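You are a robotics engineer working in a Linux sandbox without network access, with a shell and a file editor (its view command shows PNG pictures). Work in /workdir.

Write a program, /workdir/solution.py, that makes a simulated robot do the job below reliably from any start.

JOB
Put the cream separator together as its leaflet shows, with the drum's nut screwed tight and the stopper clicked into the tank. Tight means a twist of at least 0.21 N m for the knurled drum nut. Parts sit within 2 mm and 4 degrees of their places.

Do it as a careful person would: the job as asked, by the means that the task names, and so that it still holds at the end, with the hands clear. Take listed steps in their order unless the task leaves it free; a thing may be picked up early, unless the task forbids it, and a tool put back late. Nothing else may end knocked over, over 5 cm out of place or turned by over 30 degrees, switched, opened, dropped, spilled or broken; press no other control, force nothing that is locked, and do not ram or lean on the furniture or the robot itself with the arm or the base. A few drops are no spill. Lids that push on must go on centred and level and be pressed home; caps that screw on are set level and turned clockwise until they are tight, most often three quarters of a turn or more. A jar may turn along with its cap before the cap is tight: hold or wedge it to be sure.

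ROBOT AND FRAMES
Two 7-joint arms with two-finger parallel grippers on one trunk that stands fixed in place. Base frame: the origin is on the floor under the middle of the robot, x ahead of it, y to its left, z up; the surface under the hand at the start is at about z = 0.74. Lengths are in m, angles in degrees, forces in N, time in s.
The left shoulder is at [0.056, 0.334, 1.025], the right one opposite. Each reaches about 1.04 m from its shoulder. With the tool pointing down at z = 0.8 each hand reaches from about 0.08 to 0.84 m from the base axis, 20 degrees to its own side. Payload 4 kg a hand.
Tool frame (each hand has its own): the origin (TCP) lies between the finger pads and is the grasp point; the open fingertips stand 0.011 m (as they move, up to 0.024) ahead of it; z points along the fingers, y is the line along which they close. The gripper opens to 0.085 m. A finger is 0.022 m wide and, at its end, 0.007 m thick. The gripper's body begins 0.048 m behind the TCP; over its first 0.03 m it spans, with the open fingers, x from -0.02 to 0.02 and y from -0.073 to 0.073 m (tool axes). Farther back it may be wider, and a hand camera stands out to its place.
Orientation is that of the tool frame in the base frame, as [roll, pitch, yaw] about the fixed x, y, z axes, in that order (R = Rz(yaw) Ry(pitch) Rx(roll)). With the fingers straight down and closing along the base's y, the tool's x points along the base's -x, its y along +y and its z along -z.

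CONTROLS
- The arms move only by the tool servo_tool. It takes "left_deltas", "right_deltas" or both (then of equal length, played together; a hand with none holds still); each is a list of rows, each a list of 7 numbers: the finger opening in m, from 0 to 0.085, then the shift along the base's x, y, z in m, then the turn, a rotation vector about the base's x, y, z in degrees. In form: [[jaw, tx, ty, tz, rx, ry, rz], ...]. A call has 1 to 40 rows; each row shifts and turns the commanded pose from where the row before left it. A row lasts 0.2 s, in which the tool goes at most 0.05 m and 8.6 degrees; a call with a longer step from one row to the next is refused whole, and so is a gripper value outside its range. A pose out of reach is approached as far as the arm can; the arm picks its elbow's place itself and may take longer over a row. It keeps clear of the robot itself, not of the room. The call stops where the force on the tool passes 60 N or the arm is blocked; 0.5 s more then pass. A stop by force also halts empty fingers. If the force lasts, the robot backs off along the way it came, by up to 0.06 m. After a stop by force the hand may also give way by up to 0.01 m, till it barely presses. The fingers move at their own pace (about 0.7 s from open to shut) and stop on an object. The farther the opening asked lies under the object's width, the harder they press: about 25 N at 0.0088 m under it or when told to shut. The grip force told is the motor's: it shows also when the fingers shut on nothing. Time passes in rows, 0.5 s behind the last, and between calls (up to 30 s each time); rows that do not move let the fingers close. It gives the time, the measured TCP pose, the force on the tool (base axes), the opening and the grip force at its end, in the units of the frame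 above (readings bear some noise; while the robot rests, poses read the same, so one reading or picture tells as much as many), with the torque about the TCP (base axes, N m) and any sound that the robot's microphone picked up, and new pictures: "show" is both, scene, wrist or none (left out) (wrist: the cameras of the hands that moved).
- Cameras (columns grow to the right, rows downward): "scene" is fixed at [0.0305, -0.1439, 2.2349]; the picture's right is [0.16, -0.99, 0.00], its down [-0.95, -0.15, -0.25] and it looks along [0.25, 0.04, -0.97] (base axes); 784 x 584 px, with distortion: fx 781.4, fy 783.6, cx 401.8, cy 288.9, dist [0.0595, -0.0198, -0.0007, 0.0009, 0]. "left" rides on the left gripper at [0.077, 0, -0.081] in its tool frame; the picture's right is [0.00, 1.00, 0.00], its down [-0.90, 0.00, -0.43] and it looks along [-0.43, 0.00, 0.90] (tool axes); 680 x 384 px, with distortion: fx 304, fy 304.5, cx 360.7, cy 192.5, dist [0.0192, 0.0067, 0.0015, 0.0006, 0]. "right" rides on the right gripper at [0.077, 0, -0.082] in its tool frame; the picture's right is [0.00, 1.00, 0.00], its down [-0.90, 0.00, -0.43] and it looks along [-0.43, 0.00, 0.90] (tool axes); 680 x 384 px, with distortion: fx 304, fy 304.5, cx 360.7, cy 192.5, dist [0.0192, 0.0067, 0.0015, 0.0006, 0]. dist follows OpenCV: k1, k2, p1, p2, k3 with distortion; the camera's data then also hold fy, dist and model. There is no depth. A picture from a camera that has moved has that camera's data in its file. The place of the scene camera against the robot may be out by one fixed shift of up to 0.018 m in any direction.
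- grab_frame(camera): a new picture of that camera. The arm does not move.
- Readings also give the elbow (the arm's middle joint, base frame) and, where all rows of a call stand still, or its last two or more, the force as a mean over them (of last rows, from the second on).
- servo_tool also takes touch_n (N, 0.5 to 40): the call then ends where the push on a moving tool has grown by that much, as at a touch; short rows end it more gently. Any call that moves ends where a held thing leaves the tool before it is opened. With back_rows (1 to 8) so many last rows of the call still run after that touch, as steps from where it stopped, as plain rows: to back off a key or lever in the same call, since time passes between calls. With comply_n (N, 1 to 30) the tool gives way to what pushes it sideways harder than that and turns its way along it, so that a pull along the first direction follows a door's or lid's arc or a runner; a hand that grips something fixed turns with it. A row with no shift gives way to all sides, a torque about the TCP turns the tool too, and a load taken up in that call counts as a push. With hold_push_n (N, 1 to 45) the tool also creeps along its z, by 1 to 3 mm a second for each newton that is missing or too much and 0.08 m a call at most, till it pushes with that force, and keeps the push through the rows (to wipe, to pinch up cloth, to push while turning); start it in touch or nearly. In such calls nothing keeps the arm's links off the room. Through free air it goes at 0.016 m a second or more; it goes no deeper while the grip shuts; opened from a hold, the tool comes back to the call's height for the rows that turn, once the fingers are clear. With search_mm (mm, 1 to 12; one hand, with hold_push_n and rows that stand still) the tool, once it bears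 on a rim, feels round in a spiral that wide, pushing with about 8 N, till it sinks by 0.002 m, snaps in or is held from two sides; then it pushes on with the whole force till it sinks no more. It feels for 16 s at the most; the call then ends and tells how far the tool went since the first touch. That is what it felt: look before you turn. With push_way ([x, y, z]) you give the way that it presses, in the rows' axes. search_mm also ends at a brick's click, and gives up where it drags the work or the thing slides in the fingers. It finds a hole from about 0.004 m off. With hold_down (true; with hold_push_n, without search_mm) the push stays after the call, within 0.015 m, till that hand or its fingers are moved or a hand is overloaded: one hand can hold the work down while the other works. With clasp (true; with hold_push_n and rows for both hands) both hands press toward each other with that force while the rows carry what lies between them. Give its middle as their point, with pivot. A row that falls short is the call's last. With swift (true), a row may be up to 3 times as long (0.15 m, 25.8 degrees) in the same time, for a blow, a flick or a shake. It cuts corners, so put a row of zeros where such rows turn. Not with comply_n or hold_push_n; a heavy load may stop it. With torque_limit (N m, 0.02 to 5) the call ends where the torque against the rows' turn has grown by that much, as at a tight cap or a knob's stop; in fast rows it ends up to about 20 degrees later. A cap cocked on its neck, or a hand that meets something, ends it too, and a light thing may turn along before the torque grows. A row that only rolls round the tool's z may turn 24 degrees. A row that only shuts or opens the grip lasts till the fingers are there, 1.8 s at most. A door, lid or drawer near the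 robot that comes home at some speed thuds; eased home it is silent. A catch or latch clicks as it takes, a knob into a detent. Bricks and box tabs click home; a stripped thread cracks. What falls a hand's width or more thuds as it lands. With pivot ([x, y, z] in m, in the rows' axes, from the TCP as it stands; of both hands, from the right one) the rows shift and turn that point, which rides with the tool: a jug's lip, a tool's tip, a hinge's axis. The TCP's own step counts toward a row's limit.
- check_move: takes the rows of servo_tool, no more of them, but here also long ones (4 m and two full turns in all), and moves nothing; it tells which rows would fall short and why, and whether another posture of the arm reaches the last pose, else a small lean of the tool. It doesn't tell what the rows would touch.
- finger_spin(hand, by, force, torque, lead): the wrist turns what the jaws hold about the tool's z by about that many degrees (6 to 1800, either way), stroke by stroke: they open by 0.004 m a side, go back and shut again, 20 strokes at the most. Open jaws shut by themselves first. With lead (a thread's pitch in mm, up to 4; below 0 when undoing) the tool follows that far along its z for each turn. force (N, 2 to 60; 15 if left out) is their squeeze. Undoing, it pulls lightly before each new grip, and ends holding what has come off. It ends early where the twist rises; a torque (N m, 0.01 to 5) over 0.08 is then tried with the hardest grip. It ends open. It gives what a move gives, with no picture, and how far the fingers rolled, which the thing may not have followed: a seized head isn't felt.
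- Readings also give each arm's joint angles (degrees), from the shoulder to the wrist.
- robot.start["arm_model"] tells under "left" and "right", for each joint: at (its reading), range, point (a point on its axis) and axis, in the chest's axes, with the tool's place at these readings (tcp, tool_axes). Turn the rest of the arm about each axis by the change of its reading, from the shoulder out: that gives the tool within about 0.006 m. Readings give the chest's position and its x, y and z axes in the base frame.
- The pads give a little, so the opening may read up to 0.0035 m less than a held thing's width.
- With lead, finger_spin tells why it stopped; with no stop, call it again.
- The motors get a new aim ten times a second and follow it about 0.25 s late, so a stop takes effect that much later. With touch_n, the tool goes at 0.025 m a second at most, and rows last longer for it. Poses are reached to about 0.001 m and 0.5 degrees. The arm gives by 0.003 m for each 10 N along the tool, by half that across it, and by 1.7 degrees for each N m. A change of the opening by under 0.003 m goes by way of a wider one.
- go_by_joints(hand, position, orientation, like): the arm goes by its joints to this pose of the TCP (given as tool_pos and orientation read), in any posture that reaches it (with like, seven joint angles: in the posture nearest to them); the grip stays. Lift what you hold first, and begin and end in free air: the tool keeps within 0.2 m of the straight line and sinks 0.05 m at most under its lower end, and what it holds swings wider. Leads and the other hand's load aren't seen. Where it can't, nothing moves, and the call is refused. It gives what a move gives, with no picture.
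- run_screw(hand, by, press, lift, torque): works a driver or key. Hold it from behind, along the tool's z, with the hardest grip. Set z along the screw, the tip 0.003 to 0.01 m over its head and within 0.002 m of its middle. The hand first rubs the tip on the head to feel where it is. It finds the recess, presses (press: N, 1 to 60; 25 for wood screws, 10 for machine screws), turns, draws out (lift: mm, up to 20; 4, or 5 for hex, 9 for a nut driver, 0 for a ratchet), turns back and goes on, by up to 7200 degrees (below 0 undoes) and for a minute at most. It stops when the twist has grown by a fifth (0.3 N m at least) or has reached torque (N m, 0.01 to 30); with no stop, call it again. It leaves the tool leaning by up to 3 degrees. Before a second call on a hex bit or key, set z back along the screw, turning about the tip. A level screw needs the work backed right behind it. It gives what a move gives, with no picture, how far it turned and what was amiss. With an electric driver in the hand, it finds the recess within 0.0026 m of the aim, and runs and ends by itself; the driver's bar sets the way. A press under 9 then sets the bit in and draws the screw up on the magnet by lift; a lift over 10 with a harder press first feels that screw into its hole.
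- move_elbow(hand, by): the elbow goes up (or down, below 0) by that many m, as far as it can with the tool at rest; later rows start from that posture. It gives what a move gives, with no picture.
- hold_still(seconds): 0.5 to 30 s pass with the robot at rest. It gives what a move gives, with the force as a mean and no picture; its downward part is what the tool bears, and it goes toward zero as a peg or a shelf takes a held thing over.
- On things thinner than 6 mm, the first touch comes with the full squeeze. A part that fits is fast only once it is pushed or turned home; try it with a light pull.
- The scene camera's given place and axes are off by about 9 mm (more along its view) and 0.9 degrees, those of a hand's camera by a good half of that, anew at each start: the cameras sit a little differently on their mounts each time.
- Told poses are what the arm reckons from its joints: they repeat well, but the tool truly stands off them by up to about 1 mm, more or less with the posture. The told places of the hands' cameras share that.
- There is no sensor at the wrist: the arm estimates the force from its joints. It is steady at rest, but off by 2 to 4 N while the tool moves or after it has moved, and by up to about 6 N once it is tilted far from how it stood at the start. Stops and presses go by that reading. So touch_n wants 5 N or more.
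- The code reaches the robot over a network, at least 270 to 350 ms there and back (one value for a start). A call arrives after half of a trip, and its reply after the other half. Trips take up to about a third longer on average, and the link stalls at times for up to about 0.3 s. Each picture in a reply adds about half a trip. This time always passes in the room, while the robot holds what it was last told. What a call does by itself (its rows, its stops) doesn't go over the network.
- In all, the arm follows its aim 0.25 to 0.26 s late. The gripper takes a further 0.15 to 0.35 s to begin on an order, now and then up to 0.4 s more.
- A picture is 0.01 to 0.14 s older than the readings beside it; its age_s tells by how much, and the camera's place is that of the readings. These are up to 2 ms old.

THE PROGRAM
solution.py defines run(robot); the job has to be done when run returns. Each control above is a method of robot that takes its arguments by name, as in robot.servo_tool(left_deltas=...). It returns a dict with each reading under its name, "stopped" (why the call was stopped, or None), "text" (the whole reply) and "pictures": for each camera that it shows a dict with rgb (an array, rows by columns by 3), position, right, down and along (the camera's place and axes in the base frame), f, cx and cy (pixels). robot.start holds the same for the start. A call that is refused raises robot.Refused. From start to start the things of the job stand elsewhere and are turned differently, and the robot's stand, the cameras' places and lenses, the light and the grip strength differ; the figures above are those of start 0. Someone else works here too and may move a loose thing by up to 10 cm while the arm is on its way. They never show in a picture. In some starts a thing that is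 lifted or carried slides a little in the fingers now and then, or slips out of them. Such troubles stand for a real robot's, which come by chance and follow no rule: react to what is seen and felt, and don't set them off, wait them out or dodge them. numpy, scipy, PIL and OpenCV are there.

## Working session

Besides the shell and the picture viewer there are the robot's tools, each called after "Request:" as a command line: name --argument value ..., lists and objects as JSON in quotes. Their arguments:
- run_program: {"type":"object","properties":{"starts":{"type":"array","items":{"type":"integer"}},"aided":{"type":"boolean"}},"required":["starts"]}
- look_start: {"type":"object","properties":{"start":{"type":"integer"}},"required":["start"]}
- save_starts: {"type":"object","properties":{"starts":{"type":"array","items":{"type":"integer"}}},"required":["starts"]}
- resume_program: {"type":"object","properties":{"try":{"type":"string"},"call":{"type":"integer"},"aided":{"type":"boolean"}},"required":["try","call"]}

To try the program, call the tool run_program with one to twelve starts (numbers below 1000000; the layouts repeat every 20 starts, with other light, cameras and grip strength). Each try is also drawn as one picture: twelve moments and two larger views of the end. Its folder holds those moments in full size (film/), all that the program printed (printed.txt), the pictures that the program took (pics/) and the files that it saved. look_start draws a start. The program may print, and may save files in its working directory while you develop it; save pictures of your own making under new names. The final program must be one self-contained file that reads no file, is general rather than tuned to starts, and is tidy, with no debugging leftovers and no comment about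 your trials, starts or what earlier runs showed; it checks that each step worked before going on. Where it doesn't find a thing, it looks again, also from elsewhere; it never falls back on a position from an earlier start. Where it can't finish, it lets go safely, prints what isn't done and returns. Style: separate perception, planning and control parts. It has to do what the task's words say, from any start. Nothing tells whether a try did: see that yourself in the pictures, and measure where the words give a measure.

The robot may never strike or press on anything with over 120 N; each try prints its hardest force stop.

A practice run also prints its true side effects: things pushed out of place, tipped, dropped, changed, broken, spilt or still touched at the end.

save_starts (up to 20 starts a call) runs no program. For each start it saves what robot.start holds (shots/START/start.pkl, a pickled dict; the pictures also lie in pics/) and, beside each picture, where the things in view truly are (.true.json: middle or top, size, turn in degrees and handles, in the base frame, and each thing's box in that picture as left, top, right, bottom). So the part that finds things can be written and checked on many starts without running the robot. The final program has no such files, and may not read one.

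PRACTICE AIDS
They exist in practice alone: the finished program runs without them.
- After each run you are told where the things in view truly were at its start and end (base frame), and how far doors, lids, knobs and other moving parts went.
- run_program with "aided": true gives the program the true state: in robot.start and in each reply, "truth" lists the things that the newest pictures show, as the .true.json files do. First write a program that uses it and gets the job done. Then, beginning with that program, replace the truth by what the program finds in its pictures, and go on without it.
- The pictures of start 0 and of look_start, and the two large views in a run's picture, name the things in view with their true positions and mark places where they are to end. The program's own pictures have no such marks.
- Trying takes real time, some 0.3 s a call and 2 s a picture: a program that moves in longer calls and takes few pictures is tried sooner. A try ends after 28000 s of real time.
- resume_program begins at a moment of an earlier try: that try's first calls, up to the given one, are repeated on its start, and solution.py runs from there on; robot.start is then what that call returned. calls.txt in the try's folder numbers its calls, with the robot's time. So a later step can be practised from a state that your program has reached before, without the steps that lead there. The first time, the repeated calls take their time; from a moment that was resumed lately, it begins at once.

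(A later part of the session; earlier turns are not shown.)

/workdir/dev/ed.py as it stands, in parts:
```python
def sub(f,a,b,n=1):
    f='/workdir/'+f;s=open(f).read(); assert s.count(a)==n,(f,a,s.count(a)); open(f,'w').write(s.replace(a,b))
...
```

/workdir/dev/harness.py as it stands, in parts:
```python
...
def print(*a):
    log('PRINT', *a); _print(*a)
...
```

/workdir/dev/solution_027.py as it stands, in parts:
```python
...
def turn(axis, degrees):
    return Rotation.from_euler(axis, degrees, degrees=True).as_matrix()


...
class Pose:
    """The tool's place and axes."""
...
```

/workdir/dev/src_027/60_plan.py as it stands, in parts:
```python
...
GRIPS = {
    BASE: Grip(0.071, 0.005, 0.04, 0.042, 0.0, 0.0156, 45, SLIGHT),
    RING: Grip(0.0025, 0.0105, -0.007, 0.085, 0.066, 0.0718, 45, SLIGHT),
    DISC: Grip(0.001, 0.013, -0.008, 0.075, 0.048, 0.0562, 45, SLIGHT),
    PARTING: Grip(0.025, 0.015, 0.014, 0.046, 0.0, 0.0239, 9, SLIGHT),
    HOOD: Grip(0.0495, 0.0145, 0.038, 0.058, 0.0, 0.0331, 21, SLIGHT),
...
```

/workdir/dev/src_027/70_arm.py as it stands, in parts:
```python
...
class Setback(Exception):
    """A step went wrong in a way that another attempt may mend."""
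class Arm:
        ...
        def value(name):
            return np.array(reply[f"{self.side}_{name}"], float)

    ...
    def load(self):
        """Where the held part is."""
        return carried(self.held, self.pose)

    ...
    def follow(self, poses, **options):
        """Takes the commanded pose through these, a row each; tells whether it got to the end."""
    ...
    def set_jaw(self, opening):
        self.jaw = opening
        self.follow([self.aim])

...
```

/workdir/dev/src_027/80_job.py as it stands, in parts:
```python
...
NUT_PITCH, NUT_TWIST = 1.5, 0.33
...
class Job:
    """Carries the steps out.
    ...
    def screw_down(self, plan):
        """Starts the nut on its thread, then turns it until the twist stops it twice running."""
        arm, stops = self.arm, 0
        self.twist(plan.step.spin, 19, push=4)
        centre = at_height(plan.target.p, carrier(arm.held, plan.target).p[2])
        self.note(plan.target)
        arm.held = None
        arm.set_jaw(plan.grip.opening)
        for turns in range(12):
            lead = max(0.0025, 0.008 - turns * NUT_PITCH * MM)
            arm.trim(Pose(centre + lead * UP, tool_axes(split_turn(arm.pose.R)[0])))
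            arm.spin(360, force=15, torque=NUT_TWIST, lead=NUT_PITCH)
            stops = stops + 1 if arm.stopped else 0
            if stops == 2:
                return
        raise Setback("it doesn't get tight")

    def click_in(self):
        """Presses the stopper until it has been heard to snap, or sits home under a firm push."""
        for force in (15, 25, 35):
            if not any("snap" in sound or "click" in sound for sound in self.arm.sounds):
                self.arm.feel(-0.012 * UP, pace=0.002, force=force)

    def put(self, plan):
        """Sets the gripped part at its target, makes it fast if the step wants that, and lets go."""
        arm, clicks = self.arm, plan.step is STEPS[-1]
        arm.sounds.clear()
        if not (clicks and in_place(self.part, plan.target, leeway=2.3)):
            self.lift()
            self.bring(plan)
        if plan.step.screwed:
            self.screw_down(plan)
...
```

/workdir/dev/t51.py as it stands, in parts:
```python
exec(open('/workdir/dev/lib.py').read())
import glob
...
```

```bash
cd /workdir && cp dev/solution_027.py solution.py && cat runs/031_start151/printed.txt
```

```text
shut yaw -87.5 Tz 0.0 w 0.0288 nut -13.0 [0.891, 0.904] base -6.0 [] None
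shut yaw -87.5 Tz -0.04 w 0.0288 nut -13.0 [0.891, 0.904] base -6.0 [] None
cw yaw -87.5 Tz -0.03 w 0.0288 nut -13.0 [0.891, 0.904] base -6.0 [] None
cw yaw -88.0 Tz -0.1 w 0.0288 nut -14.0 [0.891, 0.904] base -7.0 [] None
cw yaw -88.4 Tz -0.08 w 0.0288 nut -14.0 [0.891, 0.904] base -7.0 [] None
cw yaw -88.4 Tz -0.08 w 0.0288 nut -14.0 [0.891, 0.904] base -7.0 [] None
cw yaw -88.7 Tz 0.03 w 0.0288 nut -14.0 [0.891, 0.904] base -8.0 [] None
cw yaw -89.1 Tz 0.1 w 0.0288 nut -15.0 [0.891, 0.904] base -8.0 [] None
cw yaw -89.4 Tz 0.15 w 0.0288 nut -15.0 [0.891, 0.904] base -8.0 [] None
cw yaw -89.7 Tz 0.15 w 0.0288 nut -15.0 [0.891, 0.904] base -8.0 [] None
cw yaw -90.0 Tz 0.18 w 0.0288 nut -16.0 [0.891, 0.904] base -8.0 [] None
cw yaw -90.3 Tz 0.21 w 0.0288 nut -16.0 [0.891, 0.904] base -8.0 [] None
cw yaw -90.9 Tz 0.2 w 0.0288 nut -17.0 [0.891, 0.904] base -8.0 [] None
cw yaw -91.0 Tz 0.15 w 0.0288 nut -17.0 [0.891, 0.904] base -8.0 [] None
cw yaw -91.6 Tz 0.19 w 0.0288 nut -17.0 [0.891, 0.904] base -8.0 [] None
cw yaw -91.7 Tz 0.18 w 0.0288 nut -17.0 [0.891, 0.904] base -8.0 [] None
cw yaw -92.3 Tz 0.23 w 0.0288 nut -18.0 [0.891, 0.904] base -8.0 [] None
cw yaw -92.4 Tz 0.23 w 0.0288 nut -18.0 [0.891, 0.904] base -8.0 [] None
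cw yaw -93.0 Tz 0.28 w 0.0288 nut -19.0 [0.891, 0.904] base -8.0 [] None
cw yaw -93.1 Tz 0.23 w 0.0288 nut -19.0 [0.891, 0.904] base -8.0 [] None
back yaw -92.9 Tz 0.19 w 0.0288 nut -18.0 [0.891, 0.904] base -8.0 [] None
back yaw -92.4 Tz 0.06 w 0.0288 nut -18.0 [0.891, 0.904] base -7.0 [] None
back yaw -91.6 Tz 0.08 w 0.0288 nut -17.0 [0.891, 0.904] base -7.0 [] None
again yaw -92.0 Tz 0.08 w 0.0288 nut -18.0 [0.891, 0.904] base -7.0 [] None
again yaw -92.1 Tz 0.05 w 0.0288 nut -18.0 [0.891, 0.904] base -7.0 [] None
again yaw -92.4 Tz 0.2 w 0.0288 nut -18.0 [0.891, 0.904] base -8.0 [] None
again yaw -92.7 Tz 0.25 w 0.0288 nut -18.0 [0.891, 0.904] base -8.0 [] None
again yaw -92.9 Tz 0.23 w 0.0288 nut -19.0 [0.891, 0.904] base -8.0 [] None
again yaw -93.2 Tz 0.29 w 0.0288 nut -19.0 [0.891, 0.904] base -8.0 [] None
again yaw -93.4 Tz 0.22 w 0.0288 nut -19.0 [0.891, 0.904] base -8.0 [] None
again yaw -94.1 Tz 0.3 w 0.0288 nut -20.0 [0.891, 0.904] base -8.0 [] None
again yaw -94.2 Tz 0.27 w 0.0288 nut -20.0 [0.891, 0.904] base -8.0 [] None
again yaw -94.8 Tz 0.31 w 0.0288 nut -20.0 [0.891, 0.904] base -8.0 [] None
on yaw -95.9 Tz 0.38 w 0.0288 nut -21.0 [0.891, 0.904] base -9.0 [] None
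on yaw -97.4 Tz 0.35 w 0.0288 nut -22.0 [0.891, 0.904] base -9.0 [] None
on yaw -98.8 Tz 0.37 w 0.0292 nut -23.0 [0.891, 0.904] base -9.0 [] None
on yaw -100.4 Tz 0.45 w 0.0292 nut -23.0 [0.891, 0.904] base -9.0 [] None
on yaw -101.9 Tz 0.43 w 0.0292 nut -24.0 [0.891, 0.904] base -9.0 [] None
on yaw -103.4 Tz 0.37 w 0.0292 nut -24.0 [0.891, 0.904] base -9.0 [] None
on yaw -104.9 Tz 0.34 w 0.0295 nut -25.0 [0.891, 0.904] base -8.0 [] None
on yaw -106.6 Tz 0.27 w 0.0295 nut -25.0 [0.891, 0.904] base -8.0 [] None
on yaw -108.1 Tz 0.29 w 0.0295 nut -25.0 [0.891, 0.904] base -8.0 [] None
on yaw -109.4 Tz 0.28 w 0.0295 nut -26.0 [0.891, 0.904] base -8.0 [] None
on yaw -111.2 Tz 0.27 w 0.0301 nut -26.0 [0.891, 0.904] base -8.0 [] None
on yaw -112.7 Tz 0.31 w 0.0301 nut -26.0 [0.891, 0.904] base -8.0 [] None
on yaw -114.1 Tz 0.26 w 0.0301 nut -26.0 [0.891, 0.904] base -8.0 [] None
on yaw -115.7 Tz 0.22 w 0.0301 nut -27.0 [0.891, 0.904] base -8.0 [] None
on yaw -117.2 Tz 0.21 w 0.0301 nut -27.0 [0.891, 0.904] base -8.0 [] None
on yaw -118.6 Tz 0.21 w 0.0301 nut -27.0 [0.891, 0.904] base -8.0 [] None
on yaw -120.3 Tz 0.26 w 0.0301 nut -27.0 [0.891, 0.904] base -8.0 [] None
on yaw -121.5 Tz 0.25 w 0.0301 nut -27.0 [0.891, 0.904] base -8.0 [] None
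on yaw -123.2 Tz 0.25 w 0.0295 nut -27.0 [0.891, 0.904] base -8.0 [] None
on yaw -124.7 Tz 0.21 w 0.0295 nut -27.0 [0.891, 0.904] base -8.0 [] None
on yaw -126.4 Tz 0.22 w 0.0295 nut -27.0 [0.891, 0.904] base -8.0 [] None
on yaw -127.7 Tz 0.19 w 0.0292 nut -27.0 [0.891, 0.904] base -8.0 [] None
on yaw -129.3 Tz 0.14 w 0.0292 nut -27.0 [0.891, 0.904] base -8.0 [] None
on yaw -130.8 Tz 0.07 w 0.0292 nut -27.0 [0.891, 0.904] base -8.0 [] None
```

```bash
cd /workdir && cat > solution.py <<'EOF'
import numpy as np
def run(robot):
    side = "left"
    def report(r, tag):
        t = {x["name"]: x for x in r.get("truth", [])}
        nut, base = t.get("knurled drum nut", {}), t.get("drum base", {})
        heard = [l for l in r["text"].splitlines() if "heard" in l]
        print(tag, "yaw", r[side + "_orientation"][2], "Tz", r[side + "_wrist_torque"][2], "w", r[side + "_gripper_width"], "F", r[side + "_grasp_force"],
              "nut", nut.get("yaw"), "base", base.get("yaw"), nut.get("centre"), heard, r["stopped"])
    def step(jaw, rz, tag, show="none", n=1):
        rows = [[jaw, 0, 0, 0, 0, 0, rz / n]] * n + [[jaw, 0, 0, 0, 0, 0, 0]] * 4
        r = robot.servo_tool(**{side + "_deltas": rows}, show=show)
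        report(r, tag)
    def probe():
        step(0.044, 0, " open", "wrist")
        step(0.0, 0, " shut")
        for i in range(4):
            step(0.0, -1.2, " cw", "wrist" if i == 3 else "none", n=3)
        step(0.044, 0, " open")
        step(0.044, 4.8, " back", "wrist")
    for torque in (0.33, 0.5, 0.7, 1.0, 1.6):
        r = robot.finger_spin(hand=side, by=360, force=15, torque=torque, lead=1.5)
        print("SPIN", torque, r["t"], r["text"][:160].replace("\n", " | "), [l for l in r["text"].splitlines() if "heard" in l or "roll" in l])
        if torque == 0.33:
            step(0.044, 0, " open", "wrist")
        else:
            probe()
EOF
```

```text
(no output)
```

Request:
resume_program --try "028_start151" --call 180 --aided true

```text
start 151: the program ran to its end; ended at 884 s after 38 calls; force stops 0; side effects: none; picture: runs/032_start151/film.png
truly, at the start (base frame, m): drum base middle [0.551, 0.17, 0.793], turned 79.0 degrees; red sealing ring middle [0.535, 0.38, 0.761], turned -90.0 degrees; cone disc middle [0.345, 0.375, 0.771], turned -90.0 degrees; cone disc middle [0.345, 0.28, 0.771], turned -90.0 degrees; cone disc middle [0.345, 0.185, 0.771], turned -90.0 degrees; cone disc middle [0.435, 0.375, 0.771], turned -90.0 degrees; cone disc middle [0.435, 0.28, 0.771], turned -90.0 degrees; white parting disc middle [0.435, 0.185, 0.781], turned -90.0 degrees; drum hood middle [0.398, 0.467, 0.773], turned -5.0 degrees; blue skim milk spout middle [0.381, -0.185, 0.761], turned -97.0 degrees; yellow cream spout middle [0.538, -0.179, 0.762], turned -93.0 degrees; white float chamber middle [0.413, -0.402, 0.761], turned 14.0 degrees; red float middle [0.362, -0.037, 0.754], turned -104.0 degrees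; milk tank middle [0.717, -0.362, 0.79], turned -95.0 degrees; knurled drum nut middle [0.457, -0.045, 0.746], turned -77.0 degrees; tank stopper middle [0.693, -0.201, 0.798], turned 123.0 degrees
truly, at the end (base frame, m): drum base middle [0.534, 0.01, 0.859], turned -7.0 degrees; red sealing ring middle [0.533, 0.01, 0.831], turned -139.0 degrees; drum hood middle [0.534, 0.01, 0.862], turned -88.0 degrees; blue skim milk spout middle [0.381, -0.185, 0.761], turned -97.0 degrees; yellow cream spout middle [0.538, -0.179, 0.762], turned -93.0 degrees; white float chamber middle [0.413, -0.402, 0.761], turned 14.0 degrees; red float middle [0.362, -0.037, 0.754], turned -104.0 degrees; milk tank middle [0.717, -0.362, 0.79], turned -95.0 degrees; knurled drum nut middle [0.534, 0.01, 0.897], turned -27.0 degrees; tank stopper middle [0.693, -0.201, 0.798], turned 123.0 degrees; drying board middle [0.445, 0.28, 0.76], turned -90.0 degrees; separator leaflet middle [0.738, 0.267, 0.873], turned -90.0 degrees
nut -19.0 base -8.0 [0.534, 0.01, 0.897] [] None
 shut yaw -91.6 Tz 0.08 w 0.0284 F 29.0 nut -19.0 base -7.0 [0.534, 0.01, 0.897] [] None
 cw yaw -92.5 Tz 0.3 w 0.0284 F 29.3 nut -20.0 base -8.0 [0.534, 0.01, 0.897] [] None
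 cw yaw -93.7 Tz 0.34 w 0.0288 F 28.5 nut -21.0 base -8.0 [0.534, 0.01, 0.897] [] None
 cw yaw -94.8 Tz 0.38 w 0.0288 F 28.9 nut -21.0 base -8.0 [0.534, 0.01, 0.897] [] None
 cw yaw -96.1 Tz 0.37 w 0.0288 F 29.0 nut -22.0 base -9.0 [0.534, 0.01, 0.897] [] None
 open yaw -96.6 Tz 0.08 w 0.0439 F 0.0 nut -21.0 base -8.0 [0.534, 0.01, 0.897] [] None
 back yaw -91.8 Tz 0.13 w 0.0439 F 0.1 nut -21.0 base -8.0 [0.534, 0.01, 0.897] [] None
SPIN 1.0 815.1 t: 815.1 | left_tool_pos: [0.5339, 0.01, 0.9192] | left_orientation: [-179.6, 0.2, -146.0] | left_wrist_force: [0.0, 0.1, 0.1] | left_mean force: [0.15, 0.03, 0.4] | left ['fingers rolled: 194.0']
 open yaw -146.0 Tz 0.09 w 0.0439 F 0.0 nut -23.0 base -7.0 [0.534, 0.01, 0.897] [] None
 shut yaw -146.0 Tz 0.11 w 0.0301 F 28.9 nut -23.0 base -7.0 [0.534, 0.01, 0.897] [] None
 cw yaw -146.6 Tz 0.3 w 0.0301 F 28.7 nut -24.0 base -8.0 [0.534, 0.01, 0.897] [] None
 cw yaw -147.8 Tz 0.34 w 0.0301 F 28.8 nut -24.0 base -8.0 [0.534, 0.01, 0.897] [] None
 cw yaw -148.8 Tz 0.34 w 0.0301 F 28.6 nut -25.0 base -8.0 [0.534, 0.01, 0.897] [] None
 cw yaw -150.2 Tz 0.31 w 0.0301 F 29.1 nut -25.0 base -8.0 [0.534, 0.01, 0.897] [] None
 open yaw -150.7 Tz 0.08 w 0.0439 F 0.0 nut -24.0 base -8.0 [0.534, 0.01, 0.897] [] None
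 back yaw -146.0 Tz 0.07 w 0.0439 F 0.0 nut -24.0 base -8.0 [0.534, 0.01, 0.897] [] None
SPIN 1.6 866.0 t: 866.0 | left_tool_pos: [0.534, 0.0103, 0.9193] | left_orientation: [-179.5, 0.1, -144.7] | left_wrist_force: [-0.6, -0.6, 2.6] | left_mean force: [-0.66, -0.58, 2.84 ['fingers rolled: 360.0']
 open yaw -144.7 Tz -0.02 w 0.0448 F 0.1 nut -26.0 base -8.0 [0.534, 0.01, 0.897] [] None
 shut yaw -144.7 Tz 0.0 w 0.0295 F 28.9 nut -26.0 base -7.0 [0.534, 0.01, 0.897] [] None
 cw yaw -145.6 Tz 0.24 w 0.0295 F 28.4 nut -27.0 base -8.0 [0.534, 0.01, 0.897] [] None
 cw yaw -146.6 Tz 0.31 w 0.0295 F 29.3 nut -27.0 base -8.0 [0.534, 0.01, 0.897] [] None
 cw yaw -147.7 Tz 0.27 w 0.0295 F 28.9 nut -28.0 base -8.0 [0.534, 0.01, 0.897] [] None
 cw yaw -149.0 Tz 0.34 w 0.0301 F 28.6 nut -28.0 base -8.0 [0.534, 0.01, 0.897] [] None
 open yaw -149.5 Tz 0.01 w 0.0439 F 0.0 nut -27.0 base -7.0 [0.534, 0.01, 0.897] [] None
 back yaw -144.9 Tz 0.09 w 0.0439 F 0.1 nut -27.0 base -7.0 [0.534, 0.01, 0.897] [] None
```

```bash
cd /workdir && cp dev/solution_027.py solution.py && cat runs/032_start151/printed.txt
```

```text
SPIN 0.33 693.0 t: 693.0 | left_tool_pos: [0.5344, 0.01, 0.9193] | left_orientation: [179.9, 0.0, -94.9] | left_wrist_force: [0.0, 0.4, 0.2] | left_mean force: [-0.01, 0.34, 0.29] | left ['fingers rolled: 2.0']
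 open yaw -94.9 Tz 0.02 w 0.0436 F 0.0 nut -12.0 base -6.0 [0.534, 0.01, 0.897] [] None
SPIN 0.5 710.5 t: 710.5 | left_tool_pos: [0.5342, 0.0101, 0.9197] | left_orientation: [-179.8, 0.1, -92.7] | left_wrist_force: [-0.5, 0.8, 1.7] | left_mean force: [-0.51, 0.81, 1.73] |  ['fingers rolled: 52.0']
 open yaw -92.7 Tz 0.02 w 0.0445 F 0.0 nut -14.0 base -6.0 [0.534, 0.01, 0.897] [] None
 shut yaw -92.6 Tz 0.06 w 0.0292 F 28.6 nut -14.0 base -6.0 [0.534, 0.01, 0.897] [] None
 cw yaw -93.7 Tz 0.15 w 0.0292 F 28.8 nut -15.0 base -7.0 [0.534, 0.01, 0.897] [] None
 cw yaw -94.6 Tz 0.25 w 0.0292 F 28.6 nut -16.0 base -8.0 [0.534, 0.01, 0.897] [] None
 cw yaw -95.6 Tz 0.36 w 0.0292 F 28.5 nut -17.0 base -8.0 [0.534, 0.01, 0.897] [] None
 cw yaw -97.0 Tz 0.34 w 0.0295 F 29.1 nut -17.0 base -8.0 [0.534, 0.01, 0.897] [] None
 open yaw -97.5 Tz 0.08 w 0.0445 F 0.0 nut -17.0 base -7.0 [0.534, 0.01, 0.897] [] None
 back yaw -92.6 Tz 0.08 w 0.0445 F 0.0 nut -17.0 base -7.0 [0.534, 0.01, 0.897] [] None
SPIN 0.7 764.0 t: 764.0 | left_tool_pos: [0.5342, 0.0102, 0.9196] | left_orientation: [-179.7, -0.1, -91.6] | left_wrist_force: [-0.1, 0.5, -1.7] | left_mean force: [-0.2, 0.55, -1.76 ['fingers rolled: 360.0']
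 open yaw -91.6 Tz 0.07 w 0.0439 F 0.1 nut -19.0 base -8.0 [0.534, 0.01, 0.897] [] None
 shut yaw -91.6 Tz 0.08 w 0.0284 F 29.0 nut -19.0 base -7.0 [0.534, 0.01, 0.897] [] None
 cw yaw -92.5 Tz 0.3 w 0.0284 F 29.3 nut -20.0 base -8.0 [0.534, 0.01, 0.897] [] None
 cw yaw -93.7 Tz 0.34 w 0.0288 F 28.5 nut -21.0 base -8.0 [0.534, 0.01, 0.897] [] None
 cw yaw -94.8 Tz 0.38 w 0.0288 F 28.9 nut -21.0 base -8.0 [0.534, 0.01, 0.897] [] None
 cw yaw -96.1 Tz 0.37 w 0.0288 F 29.0 nut -22.0 base -9.0 [0.534, 0.01, 0.897] [] None
 open yaw -96.6 Tz 0.08 w 0.0439 F 0.0 nut -21.0 base -8.0 [0.534, 0.01, 0.897] [] None
 back yaw -91.8 Tz 0.13 w 0.0439 F 0.1 nut -21.0 base -8.0 [0.534, 0.01, 0.897] [] None
SPIN 1.0 815.1 t: 815.1 | left_tool_pos: [0.5339, 0.01, 0.9192] | left_orientation: [-179.6, 0.2, -146.0] | left_wrist_force: [0.0, 0.1, 0.1] | left_mean force: [0.15, 0.03, 0.4] | left ['fingers rolled: 194.0']
 open yaw -146.0 Tz 0.09 w 0.0439 F 0.0 nut -23.0 base -7.0 [0.534, 0.01, 0.897] [] None
 shut yaw -146.0 Tz 0.11 w 0.0301 F 28.9 nut -23.0 base -7.0 [0.534, 0.01, 0.897] [] None
 cw yaw -146.6 Tz 0.3 w 0.0301 F 28.7 nut -24.0 base -8.0 [0.534, 0.01, 0.897] [] None
 cw yaw -147.8 Tz 0.34 w 0.0301 F 28.8 nut -24.0 base -8.0 [0.534, 0.01, 0.897] [] None
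 cw yaw -148.8 Tz 0.34 w 0.0301 F 28.6 nut -25.0 base -8.0 [0.534, 0.01, 0.897] [] None
 cw yaw -150.2 Tz 0.31 w 0.0301 F 29.1 nut -25.0 base -8.0 [0.534, 0.01, 0.897] [] None
 open yaw -150.7 Tz 0.08 w 0.0439 F 0.0 nut -24.0 base -8.0 [0.534, 0.01, 0.897] [] None
 back yaw -146.0 Tz 0.07 w 0.0439 F 0.0 nut -24.0 base -8.0 [0.534, 0.01, 0.897] [] None
SPIN 1.6 866.0 t: 866.0 | left_tool_pos: [0.534, 0.0103, 0.9193] | left_orientation: [-179.5, 0.1, -144.7] | left_wrist_force: [-0.6, -0.6, 2.6] | left_mean force: [-0.66, -0.58, 2.84 ['fingers rolled: 360.0']
 open yaw -144.7 Tz -0.02 w 0.0448 F 0.1 nut -26.0 base -8.0 [0.534, 0.01, 0.897] [] None
 shut yaw -144.7 Tz 0.0 w 0.0295 F 28.9 nut -26.0 base -7.0 [0.534, 0.01, 0.897] [] None
 cw yaw -145.6 Tz 0.24 w 0.0295 F 28.4 nut -27.0 base -8.0 [0.534, 0.01, 0.897] [] None
 cw yaw -146.6 Tz 0.31 w 0.0295 F 29.3 nut -27.0 base -8.0 [0.534, 0.01, 0.897] [] None
 cw yaw -147.7 Tz 0.27 w 0.0295 F 28.9 nut -28.0 base -8.0 [0.534, 0.01, 0.897] [] None
 cw yaw -149.0 Tz 0.34 w 0.0301 F 28.6 nut -28.0 base -8.0 [0.534, 0.01, 0.897] [] None
 open yaw -149.5 Tz 0.01 w 0.0439 F 0.0 nut -27.0 base -7.0 [0.534, 0.01, 0.897] [] None
 back yaw -144.9 Tz 0.09 w 0.0439 F 0.1 nut -27.0 base -7.0 [0.534, 0.01, 0.897] [] None
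```

```bash
cd /workdir && cat src/70_arm.py; cat dev/final.sh; cat dev/ed.py; grep -n "NUT" src/*.py | head -30
```

```text
# ----------------------------------------------------------------------------------------------
# Control: one arm
# ----------------------------------------------------------------------------------------------

OPEN = 0.085
TOUCH = 6


class Setback(Exception):
    """A step went wrong in a way that another attempt may mend."""


class Arm:
    """Moves one arm, keeps its readings and its commanded pose, and takes its camera's pictures."""

    def __init__(self, robot, side):
        self.robot, self.side, self.sign = robot, side, 1 if side == "left" else -1
        self.kinematics, self.camera = Kinematics(robot.start, side), Camera()
        self.jaw, self.sounds, self.failed_closings = OPEN, [], []
        self.grip = self.held = self.taken_at = self.axis = None
        self.read(robot.start)
        self.aim = self.pose

    def read(self, reply):
        def value(name):
            return np.array(reply[f"{self.side}_{name}"], float)

        self.reply, self.stopped = reply, reply["stopped"]
        self.pose = Pose(value("tool_pos"), Rotation.from_euler("xyz", value("orientation"), degrees=True).as_matrix())
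        self.width, self.q = float(value("gripper_width")), value("joint angles")
        self.sounds += [line for line in reply["text"].splitlines() if line.startswith("heard")]

    @property
    def load(self):
        """Where the held part is."""
        return carried(self.held, self.pose)

    def view(self):
        return View(self.reply["pictures"][self.side], self.camera, self.pose.p, self.pose.R, self.width)

    def follow(self, poses, **options):
        """Takes the commanded pose through these, a row each; tells whether it got to the end."""
        rows = []
        for pose in poses:
            spin = Rotation.from_matrix(pose.R @ self.aim.R.T).as_rotvec(degrees=True)
            rows.append([float(v) for v in (self.jaw, *(pose.p - self.aim.p), *spin)])
            self.aim = pose
        for first in range(0, len(rows), 40):
            self.read(self.robot.servo_tool(**{f"{self.side}_deltas": rows[first:first + 40]}, **options))
            if self.stopped or "hold_push_n" in options or (first + 40 >= len(rows) and not self.near(self.aim, 0.01)):
                self.aim = self.pose
            if self.stopped:
                return False
        return self.near(poses[-1], 0.01)

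    def near(self, goal, distance):
        return np.linalg.norm(goal.p - self.pose.p) < distance and self.pose.turn_to(goal) < 4

    def rows(self, goal, pace):
        return stretch(self.aim, goal, self.kinematics.sweep(self.q, self.aim, goal), pace)

    def move(self, goal, pace=0.045, **options):
        return self.follow(self.rows(goal, pace), **options)

    def look(self, goal=None, pace=0.045):
        """The view from the goal, or from here."""
        self.follow([*self.rows(goal, pace), goal] if goal else [self.aim], show="wrist")
        return self.view()

    def trim(self, goal):
        """Corrects the commanded pose until the measured one is at the goal; the later errors are averaged."""
        for count in (1, 2, 3):
            error, twist = goal.p - self.pose.p, Rotation.from_matrix(goal.R @ self.pose.R.T).as_rotvec()
            if np.hypot(*error[:2]) < 0.4 * MM and abs(error[2]) < MM and self.pose.turn_to(goal) < 0.6:
                break
            self.move(Pose(self.aim.p + error / count, rotvec_matrix(twist / count) @ self.aim.R), pace=0.015)

    def feel(self, shift, pace, force=TOUCH):
        """Moves by the shift until it touches; tells whether it did."""
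        return not self.move(self.aim.shifted(shift), pace, touch_n=force)

    def set_jaw(self, opening):
        self.jaw = opening
        self.follow([self.aim])

    def swing(self, goal):
        """Goes by the joints into the elbow-up posture, if the robot can."""
        with suppress(self.robot.Refused):
            self.read(self.robot.go_by_joints(
                hand=self.side, position=goal.p.tolist(), like=self.kinematics.inverse([goal])[0][0].tolist(),
                orientation=Rotation.from_matrix(goal.R).as_euler("xyz", degrees=True).tolist()))
            self.aim = self.pose if self.stopped else goal

    def spin(self, degrees, **options):
        """Turns what is between the fingers, stroke by stroke."""
        self.read(self.robot.finger_spin(hand=self.side, by=degrees, **options))
        self.aim, self.jaw = self.pose, min(OPEN, self.width)
#!/bin/bash
cd /workdir; python - <<'P'
import glob
open('solution.py','w').write('\n\n\n'.join(open(f).read().strip('\n') for f in sorted(glob.glob('src/*.py')))+'\n')
P
python -m py_compile solution.py && wc -l solution.py
def sub(f,a,b,n=1):
    f='/workdir/'+f;s=open(f).read(); assert s.count(a)==n,(f,a,s.count(a)); open(f,'w').write(s.replace(a,b))
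def cut(f,a,b,new):
    """replace from the start of a up to the start of b (None: end)"""
    f='/workdir/'+f;s=open(f).read();i=s.index(a);j=len(s) if b is None else s.index(b,i+1);open(f,'w').write(s[:i]+new+s[j:])
src/10_parts.py:54:NUT = Shape("drum nut", "yellow", [(8.4, 0), (8.2, 13), (14.7, 12.8), (14.7, 0.8)])
src/46_fallen.py:59:    if body.shape in (RING, NUT) and body.tilt > 90:
src/60_plan.py:41:    NUT: Grip(0.0075, 0.018, 0.0015, 0.05, 0.0, 0.0285, 6, SLIGHT),
src/60_plan.py:87:    Step(NUT, 0.151, 0.18, slack=0.0115, spin=150, screwed=True),
src/80_job.py:7:SEARCH_ORDER = (TANK, BLUE, YELLOW, CHAMBER, RING, FLOAT, NUT, STOPPER, HOOD, BASE, PARTING, DISC)
src/80_job.py:8:NUT_PITCH, NUT_TWIST = 1.5, 0.33
src/80_job.py:164:        if self.part.shape is NUT and level_distance(self.part.p, arm.axis) < 0.004:
src/80_job.py:165:            arm.spin(-1800, lead=-NUT_PITCH)
src/80_job.py:167:                arm.spin(-900, lead=-NUT_PITCH)
src/80_job.py:271:            lead = max(0.0025, 0.008 - turns * NUT_PITCH * MM)
src/80_job.py:273:            arm.spin(360, force=15, torque=NUT_TWIST, lead=NUT_PITCH)
src/80_job.py:384:            if in_place(body, seat) and (self.fast or step.shape not in (NUT, STOPPER)):
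```

```bash
cd /workdir && grep -n -B1 -A14 "^class Pose" src/*.py | head -40; grep -n -A22 "^class Grip" src/60_plan.py | head -30
python - <<'EOF'
import sys; sys.path.insert(0,'/workdir/dev')
from ed import sub
sub('src/70_arm.py','''        self.width, self.q = float(value("gripper_width")), value("joint angles")
''','''        self.width, self.q, self.torque = float(value("gripper_width")), value("joint angles"), value("wrist_torque")
''')
sub('src/80_job.py','''NUT_PITCH, NUT_TWIST = 1.5, 0.33
''','''NUT_PITCH, NUT_TWIST, SURELY_TIGHT = 1.5, 0.33, 0.27
''')
sub('src/80_job.py','''            if stops == 2:
                return
        raise Setback("it doesn't get tight")
''','''            if stops == 2:
                print(f"drum nut: it bears a twist of {self.snug(plan.grip):.2f} N m")
                return
        raise Setback("it doesn't get tight")

    def snug(self, grip):
        """Turns the nut on with the hardest grip until it is surely tight; gives the most twist that it bore at rest."""
        arm, borne = self.arm, 0.0
        for _ in range(6):
            arm.set_jaw(grip.shut)
            arm.follow([Pose(arm.aim.p, turn("z", -degrees) @ arm.aim.R) for degrees in (2, 4, 6, 8, 8, 8)])
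            loaded = arm.torque[2]
            arm.set_jaw(grip.opening)
            borne = max(borne, loaded - arm.torque[2])
            if borne > SURELY_TIGHT:
                break
        return borne
''')
EOF
dev/final.sh; diff dev/solution_027.py solution.py; awk '{ if (length($0)>120) print FILENAME": "FNR": "length($0) }' solution.py | head
export OMP_NUM_THREADS=1 OPENBLAS_NUM_THREADS=1
python - <<'EOF'
import pickle, glob, copy, numpy as np, solution as S
start = pickle.load(open(sorted(glob.glob('shots/*/start.pkl'))[0],'rb'))
class R:
    Refused = type('Refused',(Exception,),{})
    def __init__(s): s.start=start; s.r=copy.copy(start); s.n=0
    def servo_tool(s, left_deltas=None, **k):
        print([[round(v,4) for v in row] for row in left_deltas], k)
        r=dict(s.r); o=list(r['left_orientation']); o[2]+=sum(x[6] for x in left_deltas); r['left_orientation']=o
        turned=any(abs(x[6])>0.1 for x in left_deltas); s.n+=turned
        r['left_wrist_torque']=[0,0,(0.2+0.08*s.n) if turned else 0.05]; s.r=r; return r
j=S.Job(R()); print(j.snug(S.GRIPS[S.NUT]) if hasattr(S,'GRIPS') else [n for n in dir(S) if 'GRIP' in n])
EOF
```

```text
src/50_kin.py-9-@dataclass(eq=False)
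src/50_kin.py:10:class Pose:
src/50_kin.py-11-    """The tool's place and axes."""
src/50_kin.py-12-    p: np.ndarray
src/50_kin.py-13-    R: np.ndarray
src/50_kin.py-14-
src/50_kin.py-15-    @property
src/50_kin.py-16-    def lean(self):
src/50_kin.py-17-        return angle_between(self.R[:, 2], -UP)
src/50_kin.py-18-
src/50_kin.py-19-    def turn_to(self, other):
src/50_kin.py-20-        """Degrees from this orientation to the other's."""
src/50_kin.py-21-        return np.degrees(Rotation.from_matrix(other.R @ self.R.T).magnitude())
src/50_kin.py-22-
src/50_kin.py-23-    def shifted(self, by):
src/50_kin.py-24-        return Pose(self.p + by, self.R)
12:class Grip:
13-    """How a part is taken, in m and degrees.
14-
15-    The pads touch `height` above its foot and `ahead` of the TCP, and the fingertips stay above `lowest`. With a
16-    `wall`, its wall at that radius is pinched; else the whole of it. It may `swing` that far between the pads.
17-    """
18-    height: float
19-    ahead: float
20-    lowest: float
21-    opening: float
22-    shut: float
23-    width: float
24-    swing: float
25-    leans: tuple
26-    wall: float = 0.0
27-
28-    def holds(self, width):
29-        return -min(0.003, 0.6 * self.width) < width - self.width < 0.004
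30-
31-
32-SLIGHT = (0, -10, 10, -18, 18)
33-WIDE = (0, -15, 15, -25, 25, -35, 35)
34-WIDEST = (*WIDE, -45, 45, -55, 55)
2055 solution.py
1562c1562
<         self.width, self.q = float(value("gripper_width")), value("joint angles")
---
>         self.width, self.q, self.torque = float(value("gripper_width")), value("joint angles"), value("wrist_torque")
1637c1637
< NUT_PITCH, NUT_TWIST = 1.5, 0.33
---
> NUT_PITCH, NUT_TWIST, SURELY_TIGHT = 1.5, 0.33, 0.27
1904a1905
>                 print(f"drum nut: it bears a twist of {self.snug(plan.grip):.2f} N m")
1906a1908,1920
> 
>     def snug(self, grip):
>         """Turns the nut on with the hardest grip until it is surely tight; gives the most twist that it bore at rest."""
>         arm, borne = self.arm, 0.0
>         for _ in range(6):
>             arm.set_jaw(grip.shut)
>             arm.follow([Pose(arm.aim.p, turn("z", -degrees) @ arm.aim.R) for degrees in (2, 4, 6, 8, 8, 8)])
>             loaded = arm.torque[2]
>             arm.set_jaw(grip.opening)
>             borne = max(borne, loaded - arm.torque[2])
>             if borne > SURELY_TIGHT:
>                 break
>         return borne
solution.py: 1910: 121
[[0.0, 0.0, 0.0, 0.0, 0.0, 0.0, 0.0]] {}
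[[0.0, 0.0, 0.0, 0.0, -0.0, -0.0, -2.0], [0.0, 0.0, 0.0, 0.0, 0.0, 0.0, -2.0], [0.0, 0.0, 0.0, 0.0, -0.0, -0.0, -2.0], [0.0, 0.0, 0.0, 0.0, -0.0, -0.0, -2.0], [0.0, 0.0, 0.0, 0.0, 0.0, 0.0, 0.0], [0.0, 0.0, 0.0, 0.0, 0.0, 0.0, 0.0]] {}
[[0.05, 0.0, 0.0, 0.0, 0.0, 0.0, 0.0]] {}
[[0.0, 0.0, 0.0, 0.0, 0.0, 0.0, 0.0]] {}
[[0.0, 0.0, 0.0, 0.0, 0.0, 0.0, -2.0], [0.0, 0.0, 0.0, 0.0, -0.0, 0.0, -2.0], [0.0, 0.0, 0.0, 0.0, 0.0, 0.0, -2.0], [0.0, 0.0, 0.0, 0.0, -0.0, 0.0, -2.0], [0.0, 0.0, 0.0, 0.0, 0.0, 0.0, 0.0], [0.0, 0.0, 0.0, 0.0, 0.0, 0.0, 0.0]] {}
[[0.05, 0.0, 0.0, 0.0, 0.0, 0.0, 0.0]] {}
0.31
```

```bash
cd /workdir && python - <<'EOF'
import sys; sys.path.insert(0,'/workdir/dev')
from ed import sub
sub('src/80_job.py','''"""Turns the nut on with the hardest grip until it is surely tight; gives the most twist that it bore at rest."""''','''"""Turns the nut further with the hardest grip until it is surely tight; gives the twist borne at rest."""''')
EOF
dev/final.sh; awk '{ if (length($0)>120) print FILENAME": "FNR": "length($0) }' solution.py; cp solution.py dev/solution_033.py
```

```text
2055 solution.py
```

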